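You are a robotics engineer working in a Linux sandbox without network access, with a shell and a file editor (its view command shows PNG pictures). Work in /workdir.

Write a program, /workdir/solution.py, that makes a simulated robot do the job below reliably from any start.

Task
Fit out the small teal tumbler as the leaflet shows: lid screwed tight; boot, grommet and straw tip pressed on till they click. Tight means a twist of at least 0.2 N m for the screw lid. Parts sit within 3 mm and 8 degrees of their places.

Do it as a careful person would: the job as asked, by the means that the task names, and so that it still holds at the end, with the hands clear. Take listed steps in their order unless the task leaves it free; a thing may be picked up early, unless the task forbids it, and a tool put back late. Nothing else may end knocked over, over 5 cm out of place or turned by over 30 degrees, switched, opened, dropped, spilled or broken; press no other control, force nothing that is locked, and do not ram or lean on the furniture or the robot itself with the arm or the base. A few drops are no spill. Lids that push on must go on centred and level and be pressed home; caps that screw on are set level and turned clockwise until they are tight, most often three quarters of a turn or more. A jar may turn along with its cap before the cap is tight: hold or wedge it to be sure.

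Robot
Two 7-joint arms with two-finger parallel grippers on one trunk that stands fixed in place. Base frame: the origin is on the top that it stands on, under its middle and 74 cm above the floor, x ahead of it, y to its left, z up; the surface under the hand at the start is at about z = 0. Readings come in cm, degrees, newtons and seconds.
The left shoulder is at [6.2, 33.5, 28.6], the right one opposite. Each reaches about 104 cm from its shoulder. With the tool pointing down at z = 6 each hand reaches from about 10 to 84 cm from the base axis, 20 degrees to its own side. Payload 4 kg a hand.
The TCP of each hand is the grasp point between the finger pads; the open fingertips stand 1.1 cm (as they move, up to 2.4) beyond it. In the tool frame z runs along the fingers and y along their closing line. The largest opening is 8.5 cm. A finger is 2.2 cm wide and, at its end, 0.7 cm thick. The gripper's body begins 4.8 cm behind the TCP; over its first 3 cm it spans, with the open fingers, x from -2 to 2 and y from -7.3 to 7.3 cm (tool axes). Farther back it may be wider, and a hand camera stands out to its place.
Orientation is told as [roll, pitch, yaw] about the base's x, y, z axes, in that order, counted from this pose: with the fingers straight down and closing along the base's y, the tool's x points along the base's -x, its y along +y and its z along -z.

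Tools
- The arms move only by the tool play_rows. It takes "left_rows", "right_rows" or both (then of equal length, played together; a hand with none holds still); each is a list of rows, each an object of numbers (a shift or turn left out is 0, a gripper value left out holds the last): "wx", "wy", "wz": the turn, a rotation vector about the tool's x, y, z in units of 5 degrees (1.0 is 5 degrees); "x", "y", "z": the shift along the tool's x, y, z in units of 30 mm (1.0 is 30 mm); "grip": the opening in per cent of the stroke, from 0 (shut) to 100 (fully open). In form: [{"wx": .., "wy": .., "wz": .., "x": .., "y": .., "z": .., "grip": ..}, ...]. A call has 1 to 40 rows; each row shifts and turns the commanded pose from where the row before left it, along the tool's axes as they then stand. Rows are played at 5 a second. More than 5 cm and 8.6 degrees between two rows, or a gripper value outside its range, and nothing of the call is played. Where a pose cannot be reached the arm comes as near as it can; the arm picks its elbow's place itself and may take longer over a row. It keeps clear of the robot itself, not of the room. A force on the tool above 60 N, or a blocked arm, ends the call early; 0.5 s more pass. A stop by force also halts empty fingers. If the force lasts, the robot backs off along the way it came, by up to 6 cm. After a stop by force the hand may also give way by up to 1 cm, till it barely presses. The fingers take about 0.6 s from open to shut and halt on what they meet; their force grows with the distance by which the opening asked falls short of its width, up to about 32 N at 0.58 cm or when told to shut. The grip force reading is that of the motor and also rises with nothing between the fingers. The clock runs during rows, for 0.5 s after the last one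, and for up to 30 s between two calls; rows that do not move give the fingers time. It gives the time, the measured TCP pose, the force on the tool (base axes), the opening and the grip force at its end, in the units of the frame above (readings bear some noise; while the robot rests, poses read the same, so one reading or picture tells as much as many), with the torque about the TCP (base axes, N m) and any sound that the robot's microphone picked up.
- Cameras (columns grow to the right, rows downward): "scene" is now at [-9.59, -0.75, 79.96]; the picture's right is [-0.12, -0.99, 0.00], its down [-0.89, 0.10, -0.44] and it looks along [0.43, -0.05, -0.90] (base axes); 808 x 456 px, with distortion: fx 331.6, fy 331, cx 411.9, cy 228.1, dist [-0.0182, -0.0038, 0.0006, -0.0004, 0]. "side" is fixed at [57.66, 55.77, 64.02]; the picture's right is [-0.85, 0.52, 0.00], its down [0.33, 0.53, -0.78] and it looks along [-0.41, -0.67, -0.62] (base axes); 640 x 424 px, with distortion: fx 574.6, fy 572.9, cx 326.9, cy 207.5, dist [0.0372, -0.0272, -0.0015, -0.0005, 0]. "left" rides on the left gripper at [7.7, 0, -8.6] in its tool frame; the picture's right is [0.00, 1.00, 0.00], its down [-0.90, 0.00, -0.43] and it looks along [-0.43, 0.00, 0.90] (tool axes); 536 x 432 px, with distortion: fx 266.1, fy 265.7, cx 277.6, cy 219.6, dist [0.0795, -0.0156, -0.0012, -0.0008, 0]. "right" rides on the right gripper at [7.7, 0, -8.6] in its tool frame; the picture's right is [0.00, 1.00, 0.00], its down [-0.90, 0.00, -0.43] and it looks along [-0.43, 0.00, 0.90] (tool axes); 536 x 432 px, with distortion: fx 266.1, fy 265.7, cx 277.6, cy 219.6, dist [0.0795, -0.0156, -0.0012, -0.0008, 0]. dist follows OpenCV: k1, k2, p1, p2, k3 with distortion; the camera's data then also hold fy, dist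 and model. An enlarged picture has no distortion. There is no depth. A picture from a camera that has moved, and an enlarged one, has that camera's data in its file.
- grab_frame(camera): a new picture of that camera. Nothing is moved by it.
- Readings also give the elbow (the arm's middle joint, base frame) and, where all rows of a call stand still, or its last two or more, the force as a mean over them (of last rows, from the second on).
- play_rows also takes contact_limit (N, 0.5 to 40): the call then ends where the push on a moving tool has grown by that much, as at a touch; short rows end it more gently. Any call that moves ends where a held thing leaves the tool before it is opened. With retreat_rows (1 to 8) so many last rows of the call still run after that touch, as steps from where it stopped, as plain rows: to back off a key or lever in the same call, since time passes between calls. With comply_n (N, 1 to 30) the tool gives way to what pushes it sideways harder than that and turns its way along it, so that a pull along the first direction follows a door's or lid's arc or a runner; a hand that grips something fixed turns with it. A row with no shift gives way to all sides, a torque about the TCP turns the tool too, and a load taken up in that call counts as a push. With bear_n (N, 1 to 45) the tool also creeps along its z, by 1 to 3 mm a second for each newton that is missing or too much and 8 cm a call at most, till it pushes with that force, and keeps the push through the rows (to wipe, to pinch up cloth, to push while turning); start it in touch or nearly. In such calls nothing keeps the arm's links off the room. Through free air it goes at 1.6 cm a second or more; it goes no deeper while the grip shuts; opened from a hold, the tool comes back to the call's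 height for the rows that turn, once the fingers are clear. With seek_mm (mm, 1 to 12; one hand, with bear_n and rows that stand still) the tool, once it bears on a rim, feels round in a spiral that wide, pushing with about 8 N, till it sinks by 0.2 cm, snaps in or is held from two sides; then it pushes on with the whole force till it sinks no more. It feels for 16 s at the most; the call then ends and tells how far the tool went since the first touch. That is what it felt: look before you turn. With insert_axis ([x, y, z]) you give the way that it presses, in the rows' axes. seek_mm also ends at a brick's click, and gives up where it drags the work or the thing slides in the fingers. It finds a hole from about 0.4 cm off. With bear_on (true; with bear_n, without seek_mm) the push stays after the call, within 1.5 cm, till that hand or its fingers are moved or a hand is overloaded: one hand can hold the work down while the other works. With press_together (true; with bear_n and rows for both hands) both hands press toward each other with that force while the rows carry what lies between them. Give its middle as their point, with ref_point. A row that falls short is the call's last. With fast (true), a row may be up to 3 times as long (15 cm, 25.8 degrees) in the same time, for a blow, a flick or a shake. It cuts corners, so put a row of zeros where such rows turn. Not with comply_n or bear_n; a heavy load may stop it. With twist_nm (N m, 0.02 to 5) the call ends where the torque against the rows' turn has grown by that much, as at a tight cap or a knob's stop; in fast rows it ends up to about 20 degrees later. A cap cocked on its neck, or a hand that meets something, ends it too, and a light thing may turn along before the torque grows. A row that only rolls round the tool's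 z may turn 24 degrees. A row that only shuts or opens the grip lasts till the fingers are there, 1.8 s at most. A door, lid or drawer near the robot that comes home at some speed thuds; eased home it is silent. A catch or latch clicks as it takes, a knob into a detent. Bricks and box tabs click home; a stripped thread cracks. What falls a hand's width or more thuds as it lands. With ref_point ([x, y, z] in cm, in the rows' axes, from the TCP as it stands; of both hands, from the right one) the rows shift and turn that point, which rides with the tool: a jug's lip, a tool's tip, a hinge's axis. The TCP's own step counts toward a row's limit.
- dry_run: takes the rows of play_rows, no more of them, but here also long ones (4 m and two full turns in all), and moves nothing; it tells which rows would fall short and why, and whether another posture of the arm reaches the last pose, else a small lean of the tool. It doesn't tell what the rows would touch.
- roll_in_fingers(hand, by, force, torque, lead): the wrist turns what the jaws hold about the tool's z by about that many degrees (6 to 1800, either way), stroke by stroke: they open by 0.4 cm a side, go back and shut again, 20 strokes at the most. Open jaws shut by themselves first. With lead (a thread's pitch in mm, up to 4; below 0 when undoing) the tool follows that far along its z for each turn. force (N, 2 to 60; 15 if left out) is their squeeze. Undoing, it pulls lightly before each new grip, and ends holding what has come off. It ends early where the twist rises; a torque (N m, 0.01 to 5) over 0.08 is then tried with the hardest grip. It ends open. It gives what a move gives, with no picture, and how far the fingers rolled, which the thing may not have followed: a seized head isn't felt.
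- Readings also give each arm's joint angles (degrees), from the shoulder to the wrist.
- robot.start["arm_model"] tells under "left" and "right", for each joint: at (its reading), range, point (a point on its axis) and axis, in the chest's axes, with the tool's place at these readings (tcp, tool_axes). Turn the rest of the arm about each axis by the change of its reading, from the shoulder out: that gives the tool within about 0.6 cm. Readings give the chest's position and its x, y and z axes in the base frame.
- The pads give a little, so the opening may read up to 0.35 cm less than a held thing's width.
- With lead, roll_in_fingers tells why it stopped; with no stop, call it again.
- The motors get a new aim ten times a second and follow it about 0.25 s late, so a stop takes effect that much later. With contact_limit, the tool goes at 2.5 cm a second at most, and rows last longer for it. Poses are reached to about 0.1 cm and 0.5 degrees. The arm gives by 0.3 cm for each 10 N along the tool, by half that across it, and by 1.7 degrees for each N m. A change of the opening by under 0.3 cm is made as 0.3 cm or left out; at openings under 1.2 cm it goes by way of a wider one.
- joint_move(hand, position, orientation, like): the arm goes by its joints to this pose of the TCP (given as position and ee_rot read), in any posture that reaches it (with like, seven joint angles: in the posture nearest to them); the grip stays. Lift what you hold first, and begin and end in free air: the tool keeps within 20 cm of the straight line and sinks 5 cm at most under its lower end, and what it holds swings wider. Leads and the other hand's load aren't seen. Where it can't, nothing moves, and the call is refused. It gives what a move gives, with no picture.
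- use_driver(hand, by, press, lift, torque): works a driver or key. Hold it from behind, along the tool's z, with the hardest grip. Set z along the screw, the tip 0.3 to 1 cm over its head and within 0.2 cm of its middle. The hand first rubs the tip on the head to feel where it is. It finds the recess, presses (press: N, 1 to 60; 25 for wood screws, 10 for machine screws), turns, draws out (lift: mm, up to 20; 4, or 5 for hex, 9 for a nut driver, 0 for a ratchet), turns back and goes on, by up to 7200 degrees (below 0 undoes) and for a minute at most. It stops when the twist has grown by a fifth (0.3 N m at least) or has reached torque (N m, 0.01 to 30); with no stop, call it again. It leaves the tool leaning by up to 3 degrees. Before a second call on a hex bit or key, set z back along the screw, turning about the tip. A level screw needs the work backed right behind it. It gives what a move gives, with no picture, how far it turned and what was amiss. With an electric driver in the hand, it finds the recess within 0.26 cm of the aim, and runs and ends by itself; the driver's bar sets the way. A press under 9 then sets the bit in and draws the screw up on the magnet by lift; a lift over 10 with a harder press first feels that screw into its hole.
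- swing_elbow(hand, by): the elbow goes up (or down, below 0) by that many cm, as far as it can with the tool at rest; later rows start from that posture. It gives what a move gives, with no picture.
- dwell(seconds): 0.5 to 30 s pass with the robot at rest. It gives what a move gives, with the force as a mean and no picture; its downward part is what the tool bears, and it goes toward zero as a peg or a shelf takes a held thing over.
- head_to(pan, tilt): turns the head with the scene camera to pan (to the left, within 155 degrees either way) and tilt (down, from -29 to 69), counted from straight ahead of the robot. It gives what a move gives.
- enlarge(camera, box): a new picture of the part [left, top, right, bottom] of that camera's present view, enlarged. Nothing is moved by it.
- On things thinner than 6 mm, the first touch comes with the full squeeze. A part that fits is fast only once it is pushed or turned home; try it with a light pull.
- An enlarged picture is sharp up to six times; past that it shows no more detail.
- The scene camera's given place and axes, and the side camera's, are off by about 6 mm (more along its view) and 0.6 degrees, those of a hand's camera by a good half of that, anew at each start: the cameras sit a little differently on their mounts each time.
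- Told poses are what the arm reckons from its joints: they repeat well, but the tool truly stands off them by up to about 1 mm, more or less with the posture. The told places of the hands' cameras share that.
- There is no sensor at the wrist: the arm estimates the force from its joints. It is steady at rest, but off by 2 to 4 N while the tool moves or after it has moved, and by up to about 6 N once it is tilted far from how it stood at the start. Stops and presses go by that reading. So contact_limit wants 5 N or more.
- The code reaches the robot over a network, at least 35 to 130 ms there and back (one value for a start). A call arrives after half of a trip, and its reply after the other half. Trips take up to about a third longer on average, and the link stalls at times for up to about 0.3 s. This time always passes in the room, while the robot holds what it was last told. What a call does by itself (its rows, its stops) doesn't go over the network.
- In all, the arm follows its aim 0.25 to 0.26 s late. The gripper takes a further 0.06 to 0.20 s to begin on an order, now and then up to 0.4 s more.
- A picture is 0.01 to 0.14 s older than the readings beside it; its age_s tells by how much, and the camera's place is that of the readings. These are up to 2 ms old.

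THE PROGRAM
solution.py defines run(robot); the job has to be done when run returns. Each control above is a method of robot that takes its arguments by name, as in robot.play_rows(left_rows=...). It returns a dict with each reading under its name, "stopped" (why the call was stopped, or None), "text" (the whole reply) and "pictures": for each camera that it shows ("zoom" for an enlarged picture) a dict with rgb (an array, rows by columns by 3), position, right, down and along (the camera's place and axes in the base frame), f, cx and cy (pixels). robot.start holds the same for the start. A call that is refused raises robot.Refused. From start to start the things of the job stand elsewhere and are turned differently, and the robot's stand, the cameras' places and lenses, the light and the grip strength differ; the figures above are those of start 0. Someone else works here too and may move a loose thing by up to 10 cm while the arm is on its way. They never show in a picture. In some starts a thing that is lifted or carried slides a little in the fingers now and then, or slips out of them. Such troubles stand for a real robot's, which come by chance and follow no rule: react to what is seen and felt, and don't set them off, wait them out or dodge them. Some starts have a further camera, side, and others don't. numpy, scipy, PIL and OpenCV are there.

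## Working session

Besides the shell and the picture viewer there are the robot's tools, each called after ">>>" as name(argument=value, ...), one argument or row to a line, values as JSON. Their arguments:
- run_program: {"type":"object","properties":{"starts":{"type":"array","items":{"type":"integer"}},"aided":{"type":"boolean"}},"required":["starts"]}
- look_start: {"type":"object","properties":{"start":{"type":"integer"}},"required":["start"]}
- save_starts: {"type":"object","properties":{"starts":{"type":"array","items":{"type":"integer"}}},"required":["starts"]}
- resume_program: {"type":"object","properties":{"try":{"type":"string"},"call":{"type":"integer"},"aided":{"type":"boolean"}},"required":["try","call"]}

Start 0 reads:
time: 0.0
left_position: [45.83, 4.32, 25.6]
left_ee_rot: [-0.1, 0.1, 0.2]
left_force: [0.0, 0.0, 0.0]
left_moment: [0.0, 0.0, 0.0]
left_opening: 8.53
left_grasp_force: 0.1
left_joint angles: [23.3, 28.6, -19.7, 80.0, 9.6, 73.0, 136.1]
left_elbow: [24.6, 25.59, 65.59]
right_position: [37.07, -27.19, 33.62]
right_ee_rot: [0.0, 0.0, 0.0]
right_force: [0.0, 0.0, 0.0]
right_moment: [0.0, 0.0, 0.0]
right_opening: 8.53
right_grasp_force: 0.0
right_joint angles: [118.4, -31.7, 72.2, 101.6, 30.0, 89.1, 130.4]
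right_elbow: [17.12, -51.51, 64.71]
chest position: [-0.01, 0.01, 28.58]
chest axes: [[1.0, 0.0, 0.0], [0.0, 1.0, 0.0], [0.0, 0.0, 1.0]]
head pan, tilt: [-6.7, 64.0]
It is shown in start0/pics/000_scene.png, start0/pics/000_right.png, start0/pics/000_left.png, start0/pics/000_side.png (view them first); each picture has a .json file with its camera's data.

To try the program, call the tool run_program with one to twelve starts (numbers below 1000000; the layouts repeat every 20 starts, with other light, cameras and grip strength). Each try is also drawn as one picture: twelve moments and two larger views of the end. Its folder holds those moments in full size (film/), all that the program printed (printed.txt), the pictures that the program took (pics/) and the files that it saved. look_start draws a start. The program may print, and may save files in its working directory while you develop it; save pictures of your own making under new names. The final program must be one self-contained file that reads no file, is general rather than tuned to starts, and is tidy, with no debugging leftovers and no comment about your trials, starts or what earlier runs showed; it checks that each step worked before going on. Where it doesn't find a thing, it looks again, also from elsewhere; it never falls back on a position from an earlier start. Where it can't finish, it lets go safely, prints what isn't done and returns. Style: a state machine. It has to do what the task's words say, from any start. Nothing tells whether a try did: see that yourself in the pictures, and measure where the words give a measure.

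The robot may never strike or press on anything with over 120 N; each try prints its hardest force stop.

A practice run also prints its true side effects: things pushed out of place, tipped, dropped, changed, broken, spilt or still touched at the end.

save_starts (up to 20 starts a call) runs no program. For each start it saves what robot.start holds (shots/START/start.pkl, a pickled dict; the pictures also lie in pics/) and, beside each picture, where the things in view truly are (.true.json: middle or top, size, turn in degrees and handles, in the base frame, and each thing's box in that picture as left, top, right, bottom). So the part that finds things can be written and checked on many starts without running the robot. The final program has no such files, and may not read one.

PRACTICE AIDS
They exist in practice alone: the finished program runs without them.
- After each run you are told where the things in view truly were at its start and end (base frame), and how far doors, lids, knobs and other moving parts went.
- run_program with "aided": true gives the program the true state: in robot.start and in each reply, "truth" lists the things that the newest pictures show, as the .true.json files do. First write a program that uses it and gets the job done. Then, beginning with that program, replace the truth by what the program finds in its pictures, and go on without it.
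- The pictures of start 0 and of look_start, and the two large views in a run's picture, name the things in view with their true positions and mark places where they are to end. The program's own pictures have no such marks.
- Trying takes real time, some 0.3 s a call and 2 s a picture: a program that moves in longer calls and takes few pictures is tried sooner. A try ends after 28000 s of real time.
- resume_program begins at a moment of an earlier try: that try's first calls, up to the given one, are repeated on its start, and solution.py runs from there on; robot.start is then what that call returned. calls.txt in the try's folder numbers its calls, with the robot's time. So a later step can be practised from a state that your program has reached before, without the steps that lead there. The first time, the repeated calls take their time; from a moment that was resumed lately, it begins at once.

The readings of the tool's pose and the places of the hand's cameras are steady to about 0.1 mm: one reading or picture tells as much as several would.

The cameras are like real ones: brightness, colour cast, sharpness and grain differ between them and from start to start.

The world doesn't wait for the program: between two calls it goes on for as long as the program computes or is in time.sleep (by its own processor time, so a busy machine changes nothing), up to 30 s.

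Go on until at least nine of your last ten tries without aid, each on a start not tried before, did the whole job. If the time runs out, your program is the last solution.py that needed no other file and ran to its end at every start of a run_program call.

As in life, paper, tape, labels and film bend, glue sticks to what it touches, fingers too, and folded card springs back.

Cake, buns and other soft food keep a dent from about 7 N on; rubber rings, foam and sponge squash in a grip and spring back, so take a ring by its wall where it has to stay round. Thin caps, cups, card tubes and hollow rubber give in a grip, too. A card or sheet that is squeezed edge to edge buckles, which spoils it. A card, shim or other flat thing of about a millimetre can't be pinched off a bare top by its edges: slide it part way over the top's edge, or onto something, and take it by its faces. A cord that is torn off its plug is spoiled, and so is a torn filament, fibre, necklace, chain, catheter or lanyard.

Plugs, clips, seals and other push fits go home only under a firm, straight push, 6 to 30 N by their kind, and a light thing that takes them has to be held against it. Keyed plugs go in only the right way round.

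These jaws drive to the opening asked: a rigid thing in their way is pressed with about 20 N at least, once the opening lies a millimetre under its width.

```bash
cd /workdir; ls -laR . | head -50; for f in start0/pics/*.json; do echo $f; cat $f; echo; done; nproc; free -g; python3 -c "import cv2, scipy, numpy, sys; print(cv2.__version__, scipy.__version__, numpy.__version__, sys.version)"
```

```text
.:
total 16
drwxr-xr-x  4 agent agent 4096 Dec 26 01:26 .
drwxr-xr-x 22 root  root  4096 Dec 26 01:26 ..
drwxr-xr-x  2 agent agent 4096 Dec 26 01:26 pics
drwxr-xr-x  3 agent agent 4096 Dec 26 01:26 start0

./pics:
total 8
drwxr-xr-x 2 agent agent 4096 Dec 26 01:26 .
drwxr-xr-x 4 agent agent 4096 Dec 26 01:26 ..

./start0:
total 12
drwxr-xr-x 3 agent agent 4096 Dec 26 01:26 .
drwxr-xr-x 4 agent agent 4096 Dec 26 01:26 ..
drwxr-xr-x 2 agent agent 4096 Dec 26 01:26 pics

./start0/pics:
total 1532
drwxr-xr-x 2 agent agent   4096 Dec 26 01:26 .
drwxr-xr-x 3 agent agent   4096 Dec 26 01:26 ..
-rw-r--r-- 1 agent agent    267 Jan  1  1970 000_left.json
-rw-r--r-- 1 agent agent 275292 Jan  1  1970 000_left.png
-rw-r--r-- 1 agent agent    275 Jan  1  1970 000_right.json
-rw-r--r-- 1 agent agent 329573 Jan  1  1970 000_right.png
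-rw-r--r-- 1 agent agent    274 Jan  1  1970 000_scene.json
-rw-r--r-- 1 agent agent 490869 Jan  1  1970 000_scene.png
-rw-r--r-- 1 agent agent    275 Jan  1  1970 000_side.json
-rw-r--r-- 1 agent agent 440303 Jan  1  1970 000_side.png
start0/pics/000_left.json
{"position": [38.05, 4.36, 34.14], "right": [-0.0062, 1.0, -0.003], "down": [0.9039, 0.0068, 0.4277], "along": [0.4277, -0.0, -0.904], "f": 266.1, "cx": 277.6, "cy": 219.6, "fy": 265.7, "dist": [0.0795, -0.0156, -0.0012, -0.0008, 0], "model": "radial", "age_s": 0.04}
start0/pics/000_right.json
{"position": [29.38, -27.11, 42.28], "right": [-0.0011, 1.0, -0.0008], "down": [0.9033, 0.0013, 0.4291], "along": [0.4291, -0.0003, -0.9033], "f": 266.1, "cx": 277.6, "cy": 219.6, "fy": 265.7, "dist": [0.0795, -0.0156, -0.0012, -0.0008, 0], "model": "radial", "age_s": 0.041}
start0/pics/000_scene.json
{"position": [-9.59, -0.75, 79.96], "right": [-0.1161, -0.9932, 0.0], "down": [-0.893, 0.1043, -0.4378], "along": [0.4349, -0.0508, -0.899], "f": 331.6, "cx": 411.9, "cy": 228.1, "fy": 331.0, "dist": [-0.0182, -0.0038, 0.0006, -0.0004, 0], "model": "radial", "age_s": 0.055}
start0/pics/000_side.json
{"position": [57.66, 55.77, 64.02], "right": [-0.8532, 0.5216, 0.0], "down": [0.3253, 0.5321, -0.7817], "along": [-0.4077, -0.6669, -0.6237], "f": 574.6, "cx": 326.9, "cy": 207.5, "fy": 572.9, "dist": [0.0372, -0.0272, -0.0015, -0.0005, 0], "model": "radial", "age_s": 0.023}
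2
               total        used        free      shared  buff/cache   available
Mem:               3           0           3           0           0           3
Swap:              0           0           0
4.12.0 1.16.1 2.3.5 3.13.15 (main, Aug  5 2026, 12:25:43) [GCC 15.3.0]
```

View /workdir/start0/pics/000_scene.png

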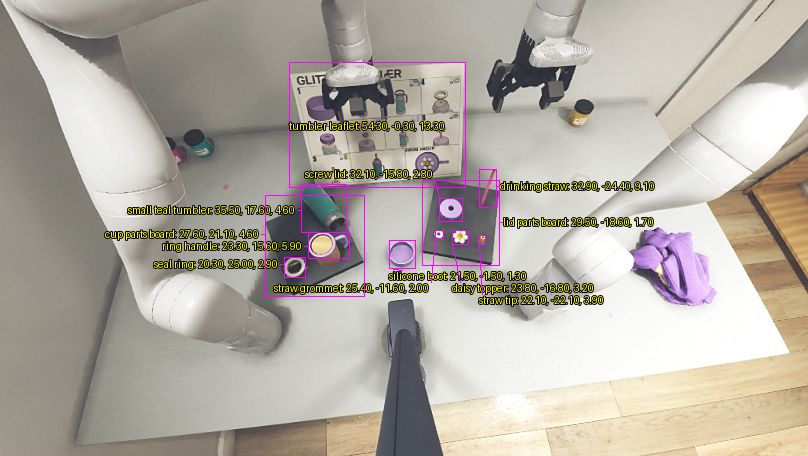

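View /workdir/start0/pics/000_right.png

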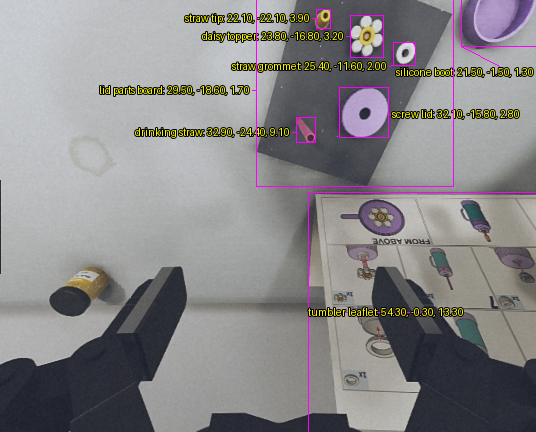

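View /workdir/start0/pics/000_left.png

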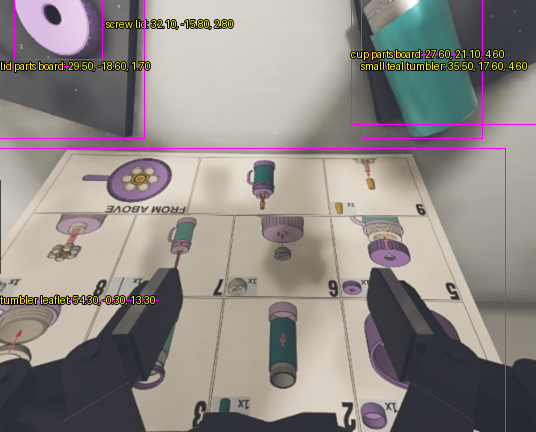

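View /workdir/start0/pics/000_side.png

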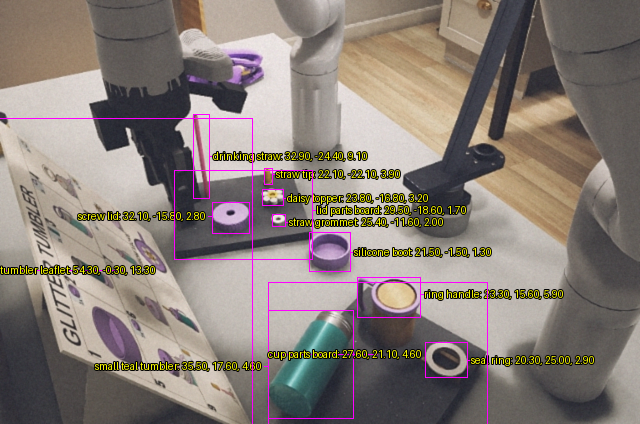

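>>> save_starts(
  starts=[0,1,2,3,4,5,6,7,8,9,10,11,12,13,14,15,16,17,18,19],
)

```text
shots/0: start.pkl, pics/000_scene.true.json, pics/000_right.true.json, pics/000_left.true.json, pics/000_side.true.json
shots/1: start.pkl, pics/000_scene.true.json, pics/000_right.true.json, pics/000_left.true.json, pics/000_side.true.json
shots/2: start.pkl, pics/000_scene.true.json, pics/000_right.true.json, pics/000_left.true.json, pics/000_side.true.json
shots/3: start.pkl, pics/000_scene.true.json, pics/000_right.true.json, pics/000_left.true.json, pics/000_side.true.json
shots/4: start.pkl, pics/000_scene.true.json, pics/000_right.true.json, pics/000_left.true.json, pics/000_side.true.json
shots/5: start.pkl, pics/000_scene.true.json, pics/000_right.true.json, pics/000_left.true.json, pics/000_side.true.json
shots/6: start.pkl, pics/000_scene.true.json, pics/000_right.true.json, pics/000_left.true.json, pics/000_side.true.json
shots/7: start.pkl, pics/000_scene.true.json, pics/000_right.true.json, pics/000_left.true.json, pics/000_side.true.json
shots/8: start.pkl, pics/000_scene.true.json, pics/000_right.true.json, pics/000_left.true.json, pics/000_side.true.json
shots/9: start.pkl, pics/000_scene.true.json, pics/000_right.true.json, pics/000_left.true.json, pics/000_side.true.json
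shots/10: start.pkl, pics/000_scene.true.json, pics/000_right.true.json, pics/000_left.true.json, pics/000_side.true.json
shots/11: start.pkl, pics/000_scene.true.json, pics/000_right.true.json, pics/000_left.true.json, pics/000_side.true.json
shots/12: start.pkl, pics/000_scene.true.json, pics/000_right.true.json, pics/000_left.true.json, pics/000_side.true.json
shots/13: start.pkl, pics/000_scene.true.json, pics/000_right.true.json, pics/000_left.true.json, pics/000_side.true.json
shots/14: start.pkl, pics/000_scene.true.json, pics/000_right.true.json, pics/000_left.true.json, pics/000_side.true.json
shots/15: start.pkl, pics/000_scene.true.json, pics/000_right.true.json, pics/000_left.true.json, pics/000_side.true.json
shots/16: start.pkl, pics/000_scene.true.json, pics/000_right.true.json, pics/000_left.true.json, pics/000_side.true.json
shots/17: start.pkl, pics/000_scene.true.json, pics/000_right.true.json, pics/000_left.true.json, pics/000_side.true.json
shots/18: start.pkl, pics/000_scene.true.json, pics/000_right.true.json, pics/000_left.true.json, pics/000_side.true.json
shots/19: start.pkl, pics/000_scene.true.json, pics/000_right.true.json, pics/000_left.true.json, pics/000_side.true.json
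```

```bash
cd /workdir; ls -la shots/0 shots/0/pics; cat shots/0/pics/000_scene.true.json; echo; python3 -c "
import pickle
s=pickle.load(open('shots/0/start.pkl','rb'))
for k,v in s.items():
    if k=='pictures':
        for c,p in v.items(): print(c,{a:(b if a!='rgb' else b.shape) for a,b in p.items()})
    else: print(k,repr(v))
"
```

```text
shots/0:
total 3252
drwxr-xr-x  3 agent agent    4096 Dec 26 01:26 .
drwxr-xr-x 22 agent agent    4096 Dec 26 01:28 ..
drwxr-xr-x  2 agent agent    4096 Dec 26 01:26 pics
-rw-r--r--  1 agent agent 3314192 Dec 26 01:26 start.pkl

shots/0/pics:
total 1556
drwxr-xr-x 2 agent agent   4096 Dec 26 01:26 .
drwxr-xr-x 3 agent agent   4096 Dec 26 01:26 ..
-rw-r--r-- 1 agent agent    267 Jan  1  1970 000_left.json
-rw-r--r-- 1 agent agent 280027 Jan  1  1970 000_left.png
-rw-r--r-- 1 agent agent   1772 Jan  1  1970 000_left.true.json
-rw-r--r-- 1 agent agent    275 Jan  1  1970 000_right.json
-rw-r--r-- 1 agent agent 334323 Jan  1  1970 000_right.png
-rw-r--r-- 1 agent agent   1853 Jan  1  1970 000_right.true.json
-rw-r--r-- 1 agent agent    274 Jan  1  1970 000_scene.json
-rw-r--r-- 1 agent agent 489725 Jan  1  1970 000_scene.png
-rw-r--r-- 1 agent agent   1979 Jan  1  1970 000_scene.true.json
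-rw-r--r-- 1 agent agent    275 Jan  1  1970 000_side.json
-rw-r--r-- 1 agent agent 442243 Jan  1  1970 000_side.png
-rw-r--r-- 1 agent agent   1979 Jan  1  1970 000_side.true.json
{"time_s": 0.0, "things": [{"name": "silicone boot", "centre": [21.5, -1.5, 1.3], "size": [6.4, 6.4, 2.6], "yaw": -82.0, "tilt": 0, "foot_top_z": [0.0, 2.6], "box": [389, 240, 415, 268]}, {"name": "ring handle", "centre": [23.3, 15.6, 5.9], "size": [9.1, 6.2, 6.6], "yaw": -69.0, "tilt": 0, "foot_top_z": [2.6, 9.2], "box": [308, 232, 349, 258]}, {"name": "seal ring", "centre": [20.3, 25.0, 2.9], "size": [5.1, 5.1, 0.8], "yaw": -69.0, "tilt": 0, "foot_top_z": [2.5, 3.4], "box": [284, 257, 305, 277]}, {"name": "drinking straw", "centre": [32.9, -24.4, 9.1], "size": [0.8, 0.8, 17.8], "yaw": -108.0, "tilt": 0, "foot_top_z": [0.2, 18.0], "box": [479, 169, 496, 207]}, {"name": "daisy topper", "centre": [23.8, -16.8, 3.2], "size": [3.8, 3.5, 1.1], "yaw": -108.0, "tilt": 0, "foot_top_z": [2.6, 3.7], "box": [452, 230, 468, 244]}, {"name": "small teal tumbler", "centre": [35.5, 17.6, 4.6], "size": [5.7, 5.7, 12.7], "yaw": -57.0, "tilt": 90, "foot_top_z": [1.8, 7.5], "box": [301, 184, 346, 232]}, {"name": "screw lid", "centre": [32.1, -15.8, 2.8], "size": [5.8, 5.8, 1.9], "yaw": -73.0, "tilt": 0, "foot_top_z": [1.8, 3.7], "box": [439, 198, 462, 221]}, {"name": "straw grommet", "centre": [25.4, -11.6, 2.0], "size": [2.1, 2.1, 1.5], "yaw": -108.0, "tilt": 0, "foot_top_z": [1.2, 2.7], "box": [435, 230, 443, 239]}, {"name": "straw tip", "centre": [22.1, -22.1, 3.9], "size": [1.3, 1.3, 2.6], "yaw": -108.0, "tilt": 0, "foot_top_z": [2.6, 5.2], "box": [479, 235, 485, 244]}, {"name": "tumbler leaflet", "centre": [54.3, -0.3, 13.3], "size": [42.0, 19.3, 26.5], "yaw": -91.0, "tilt": 0, "foot_top_z": [0.0, 26.5], "box":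 [289, 62, 465, 187]}, {"name": "cup parts board", "centre": [27.6, 21.1, 4.6], "size": [19.0, 22.0, 9.1], "yaw": -69.0, "tilt": 0, "foot_top_z": [0.0, 9.1], "box": [265, 195, 364, 296]}, {"name": "lid parts board", "centre": [29.5, -18.6, 1.7], "size": [18.0, 22.0, 3.4], "yaw": -108.0, "tilt": 0, "foot_top_z": [0.0, 3.4], "box": [422, 180, 499, 265]}]}
stopped None
text 'time: 0.0\nleft_position: [45.83, 4.32, 25.6]\nleft_ee_rot: [-0.1, 0.1, 0.2]\nleft_force: [0.0, 0.0, 0.0]\nleft_moment: [0.0, 0.0, 0.0]\nleft_opening: 8.53\nleft_grasp_force: 0.1\nleft_joint angles: [23.3, 28.6, -19.7, 80.0, 9.6, 73.0, 136.1]\nleft_elbow: [24.6, 25.59, 65.59]\nright_position: [37.07, -27.19, 33.62]\nright_ee_rot: [0.0, 0.0, 0.0]\nright_force: [0.0, 0.0, 0.0]\nright_moment: [0.0, 0.0, 0.0]\nright_opening: 8.53\nright_grasp_force: 0.0\nright_joint angles: [118.4, -31.7, 72.2, 101.6, 30.0, 89.1, 130.4]\nright_elbow: [17.12, -51.51, 64.71]\nchest position: [-0.01, 0.01, 28.58]\nchest axes: [[1.0, 0.0, 0.0], [0.0, 1.0, 0.0], [0.0, 0.0, 1.0]]\nhead pan, tilt: [-6.7, 64.0]'
time 0.0
left_position [45.83, 4.32, 25.6]
left_ee_rot [-0.1, 0.1, 0.2]
left_force [0.0, 0.0, 0.0]
left_moment [0.0, 0.0, 0.0]
left_opening 8.53
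left_grasp_force 0.1
left_joint angles [23.3, 28.6, -19.7, 80.0, 9.6, 73.0, 136.1]
left_elbow [24.6, 25.59, 65.59]
right_position [37.07, -27.19, 33.62]
right_ee_rot [0.0, 0.0, 0.0]
right_force [0.0, 0.0, 0.0]
right_moment [0.0, 0.0, 0.0]
right_opening 8.53
right_grasp_force 0.0
right_joint angles [118.4, -31.7, 72.2, 101.6, 30.0, 89.1, 130.4]
right_elbow [17.12, -51.51, 64.71]
chest position [-0.01, 0.01, 28.58]
chest axes [[1.0, 0.0, 0.0], [0.0, 1.0, 0.0], [0.0, 0.0, 1.0]]
head pan, tilt [-6.7, 64.0]
scene {'position': array([-9.59, -0.75, 79.96]), 'right': array([-0.1161, -0.9932,  0.    ]), 'down': array([-0.893 ,  0.1043, -0.4378]), 'along': array([ 0.4349, -0.0508, -0.899 ]), 'f': 331.6, 'cx': 411.9, 'cy': 228.1, 'fy': 331.0, 'dist': array([-0.0182, -0.0038,  0.0006, -0.0004,  0.    ]), 'model': 'radial', 'age_s': 0.055, 'rgb': (456, 808, 3)}
right {'position': array([ 29.38, -27.11,  42.28]), 'right': array([-1.1e-03,  1.0e+00, -8.0e-04]), 'down': array([0.9033, 0.0013, 0.4291]), 'along': array([ 4.291e-01, -3.000e-04, -9.033e-01]), 'f': 266.1, 'cx': 277.6, 'cy': 219.6, 'fy': 265.7, 'dist': array([ 0.0795, -0.0156, -0.0012, -0.0008,  0.    ]), 'model': 'radial', 'age_s': 0.041, 'rgb': (432, 536, 3)}
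left {'position': array([38.05,  4.36, 34.14]), 'right': array([-0.0062,  1.    , -0.003 ]), 'down': array([0.9039, 0.0068, 0.4277]), 'along': array([ 0.4277, -0.    , -0.904 ]), 'f': 266.1, 'cx': 277.6, 'cy': 219.6, 'fy': 265.7, 'dist': array([ 0.0795, -0.0156, -0.0012, -0.0008,  0.    ]), 'model': 'radial', 'age_s': 0.04, 'rgb': (432, 536, 3)}
side {'position': array([57.66, 55.77, 64.02]), 'right': array([-0.8532,  0.5216,  0.    ]), 'down': array([ 0.3253,  0.5321, -0.7817]), 'along': array([-0.4077, -0.6669, -0.6237]), 'f': 574.6, 'cx': 326.9, 'cy': 207.5, 'fy': 572.9, 'dist': array([ 0.0372, -0.0272, -0.0015, -0.0005,  0.    ]), 'model': 'radial', 'age_s': 0.023, 'rgb': (424, 640, 3)}
arm_model {'left': {'at': [23.3, 28.6, -19.75, 80.04, 9.6, 73.04, 136.14], 'range': [[-175.0, 175.0], [-126.0, 126.0], [-175.0, 175.0], [2.0, 145.0], [-175.0, 175.0], [-117.0, 117.0], [-175.0, 175.0]], 'point': [[6.0, 33.0, -12.83], [6.21, 33.49, 0.0], [15.71, 30.1, 18.48], [24.55, 25.64, 37.05], [38.56, 11.4, 31.07], [45.88, 4.39, 27.98], [45.84, 4.36, 11.24]], 'axis': [[0.0, 0.0, -1.0], [0.3955, 0.9185, 0.0], [0.4396, -0.1893, 0.878], [0.6447, 0.7472, -0.1617], [0.692, -0.6603, -0.2918], [0.6898, 0.724, -0.0022], [-0.0016, -0.0015, -1.0]], 'slides': [False, False, False, False, False, False, False], 'tcp': [45.82, 4.33, -2.97], 'tool_axes': [[-1.0, -0.0043, 0.0016], [-0.0043, 1.0, -0.0015], [-0.0016, -0.0015, -1.0]]}, 'right': {'at': [118.43, -31.7, 72.19, 101.65, 29.99, 89.15, 130.39], 'range': [[-175.0, 175.0], [-126.0, 126.0], [-175.0, 175.0], [2.0, 145.0], [-175.0, 175.0], [-117.0, 117.0], [-175.0, 175.0]], 'point': [[6.0, -33.0, -12.83], [6.47, -32.74, 0.0], [12.3, -42.16, 17.9], [17.14, -51.52, 36.12], [30.23, -35.29, 36.14], [37.09, -27.22, 35.99], [37.07, -27.19, 19.24]], 'axis':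 [[0.0, 0.0, 1.0], [-0.8794, -0.476, 0.0], [-0.2501, 0.4621, -0.8509], [-0.6546, 0.5668, 0.5002], [-0.6482, -0.7613, 0.0144], [-0.7614, 0.6483, 0.0005], [0.0, -0.0007, 1.0]], 'slides': [False, False, False, False, False, False, False], 'tcp': [37.07, -27.18, 5.04], 'tool_axes': [[-1.0, 0.0005, 0.0], [0.0005, 1.0, 0.0007], [0.0, 0.0007, -1.0]]}}
```

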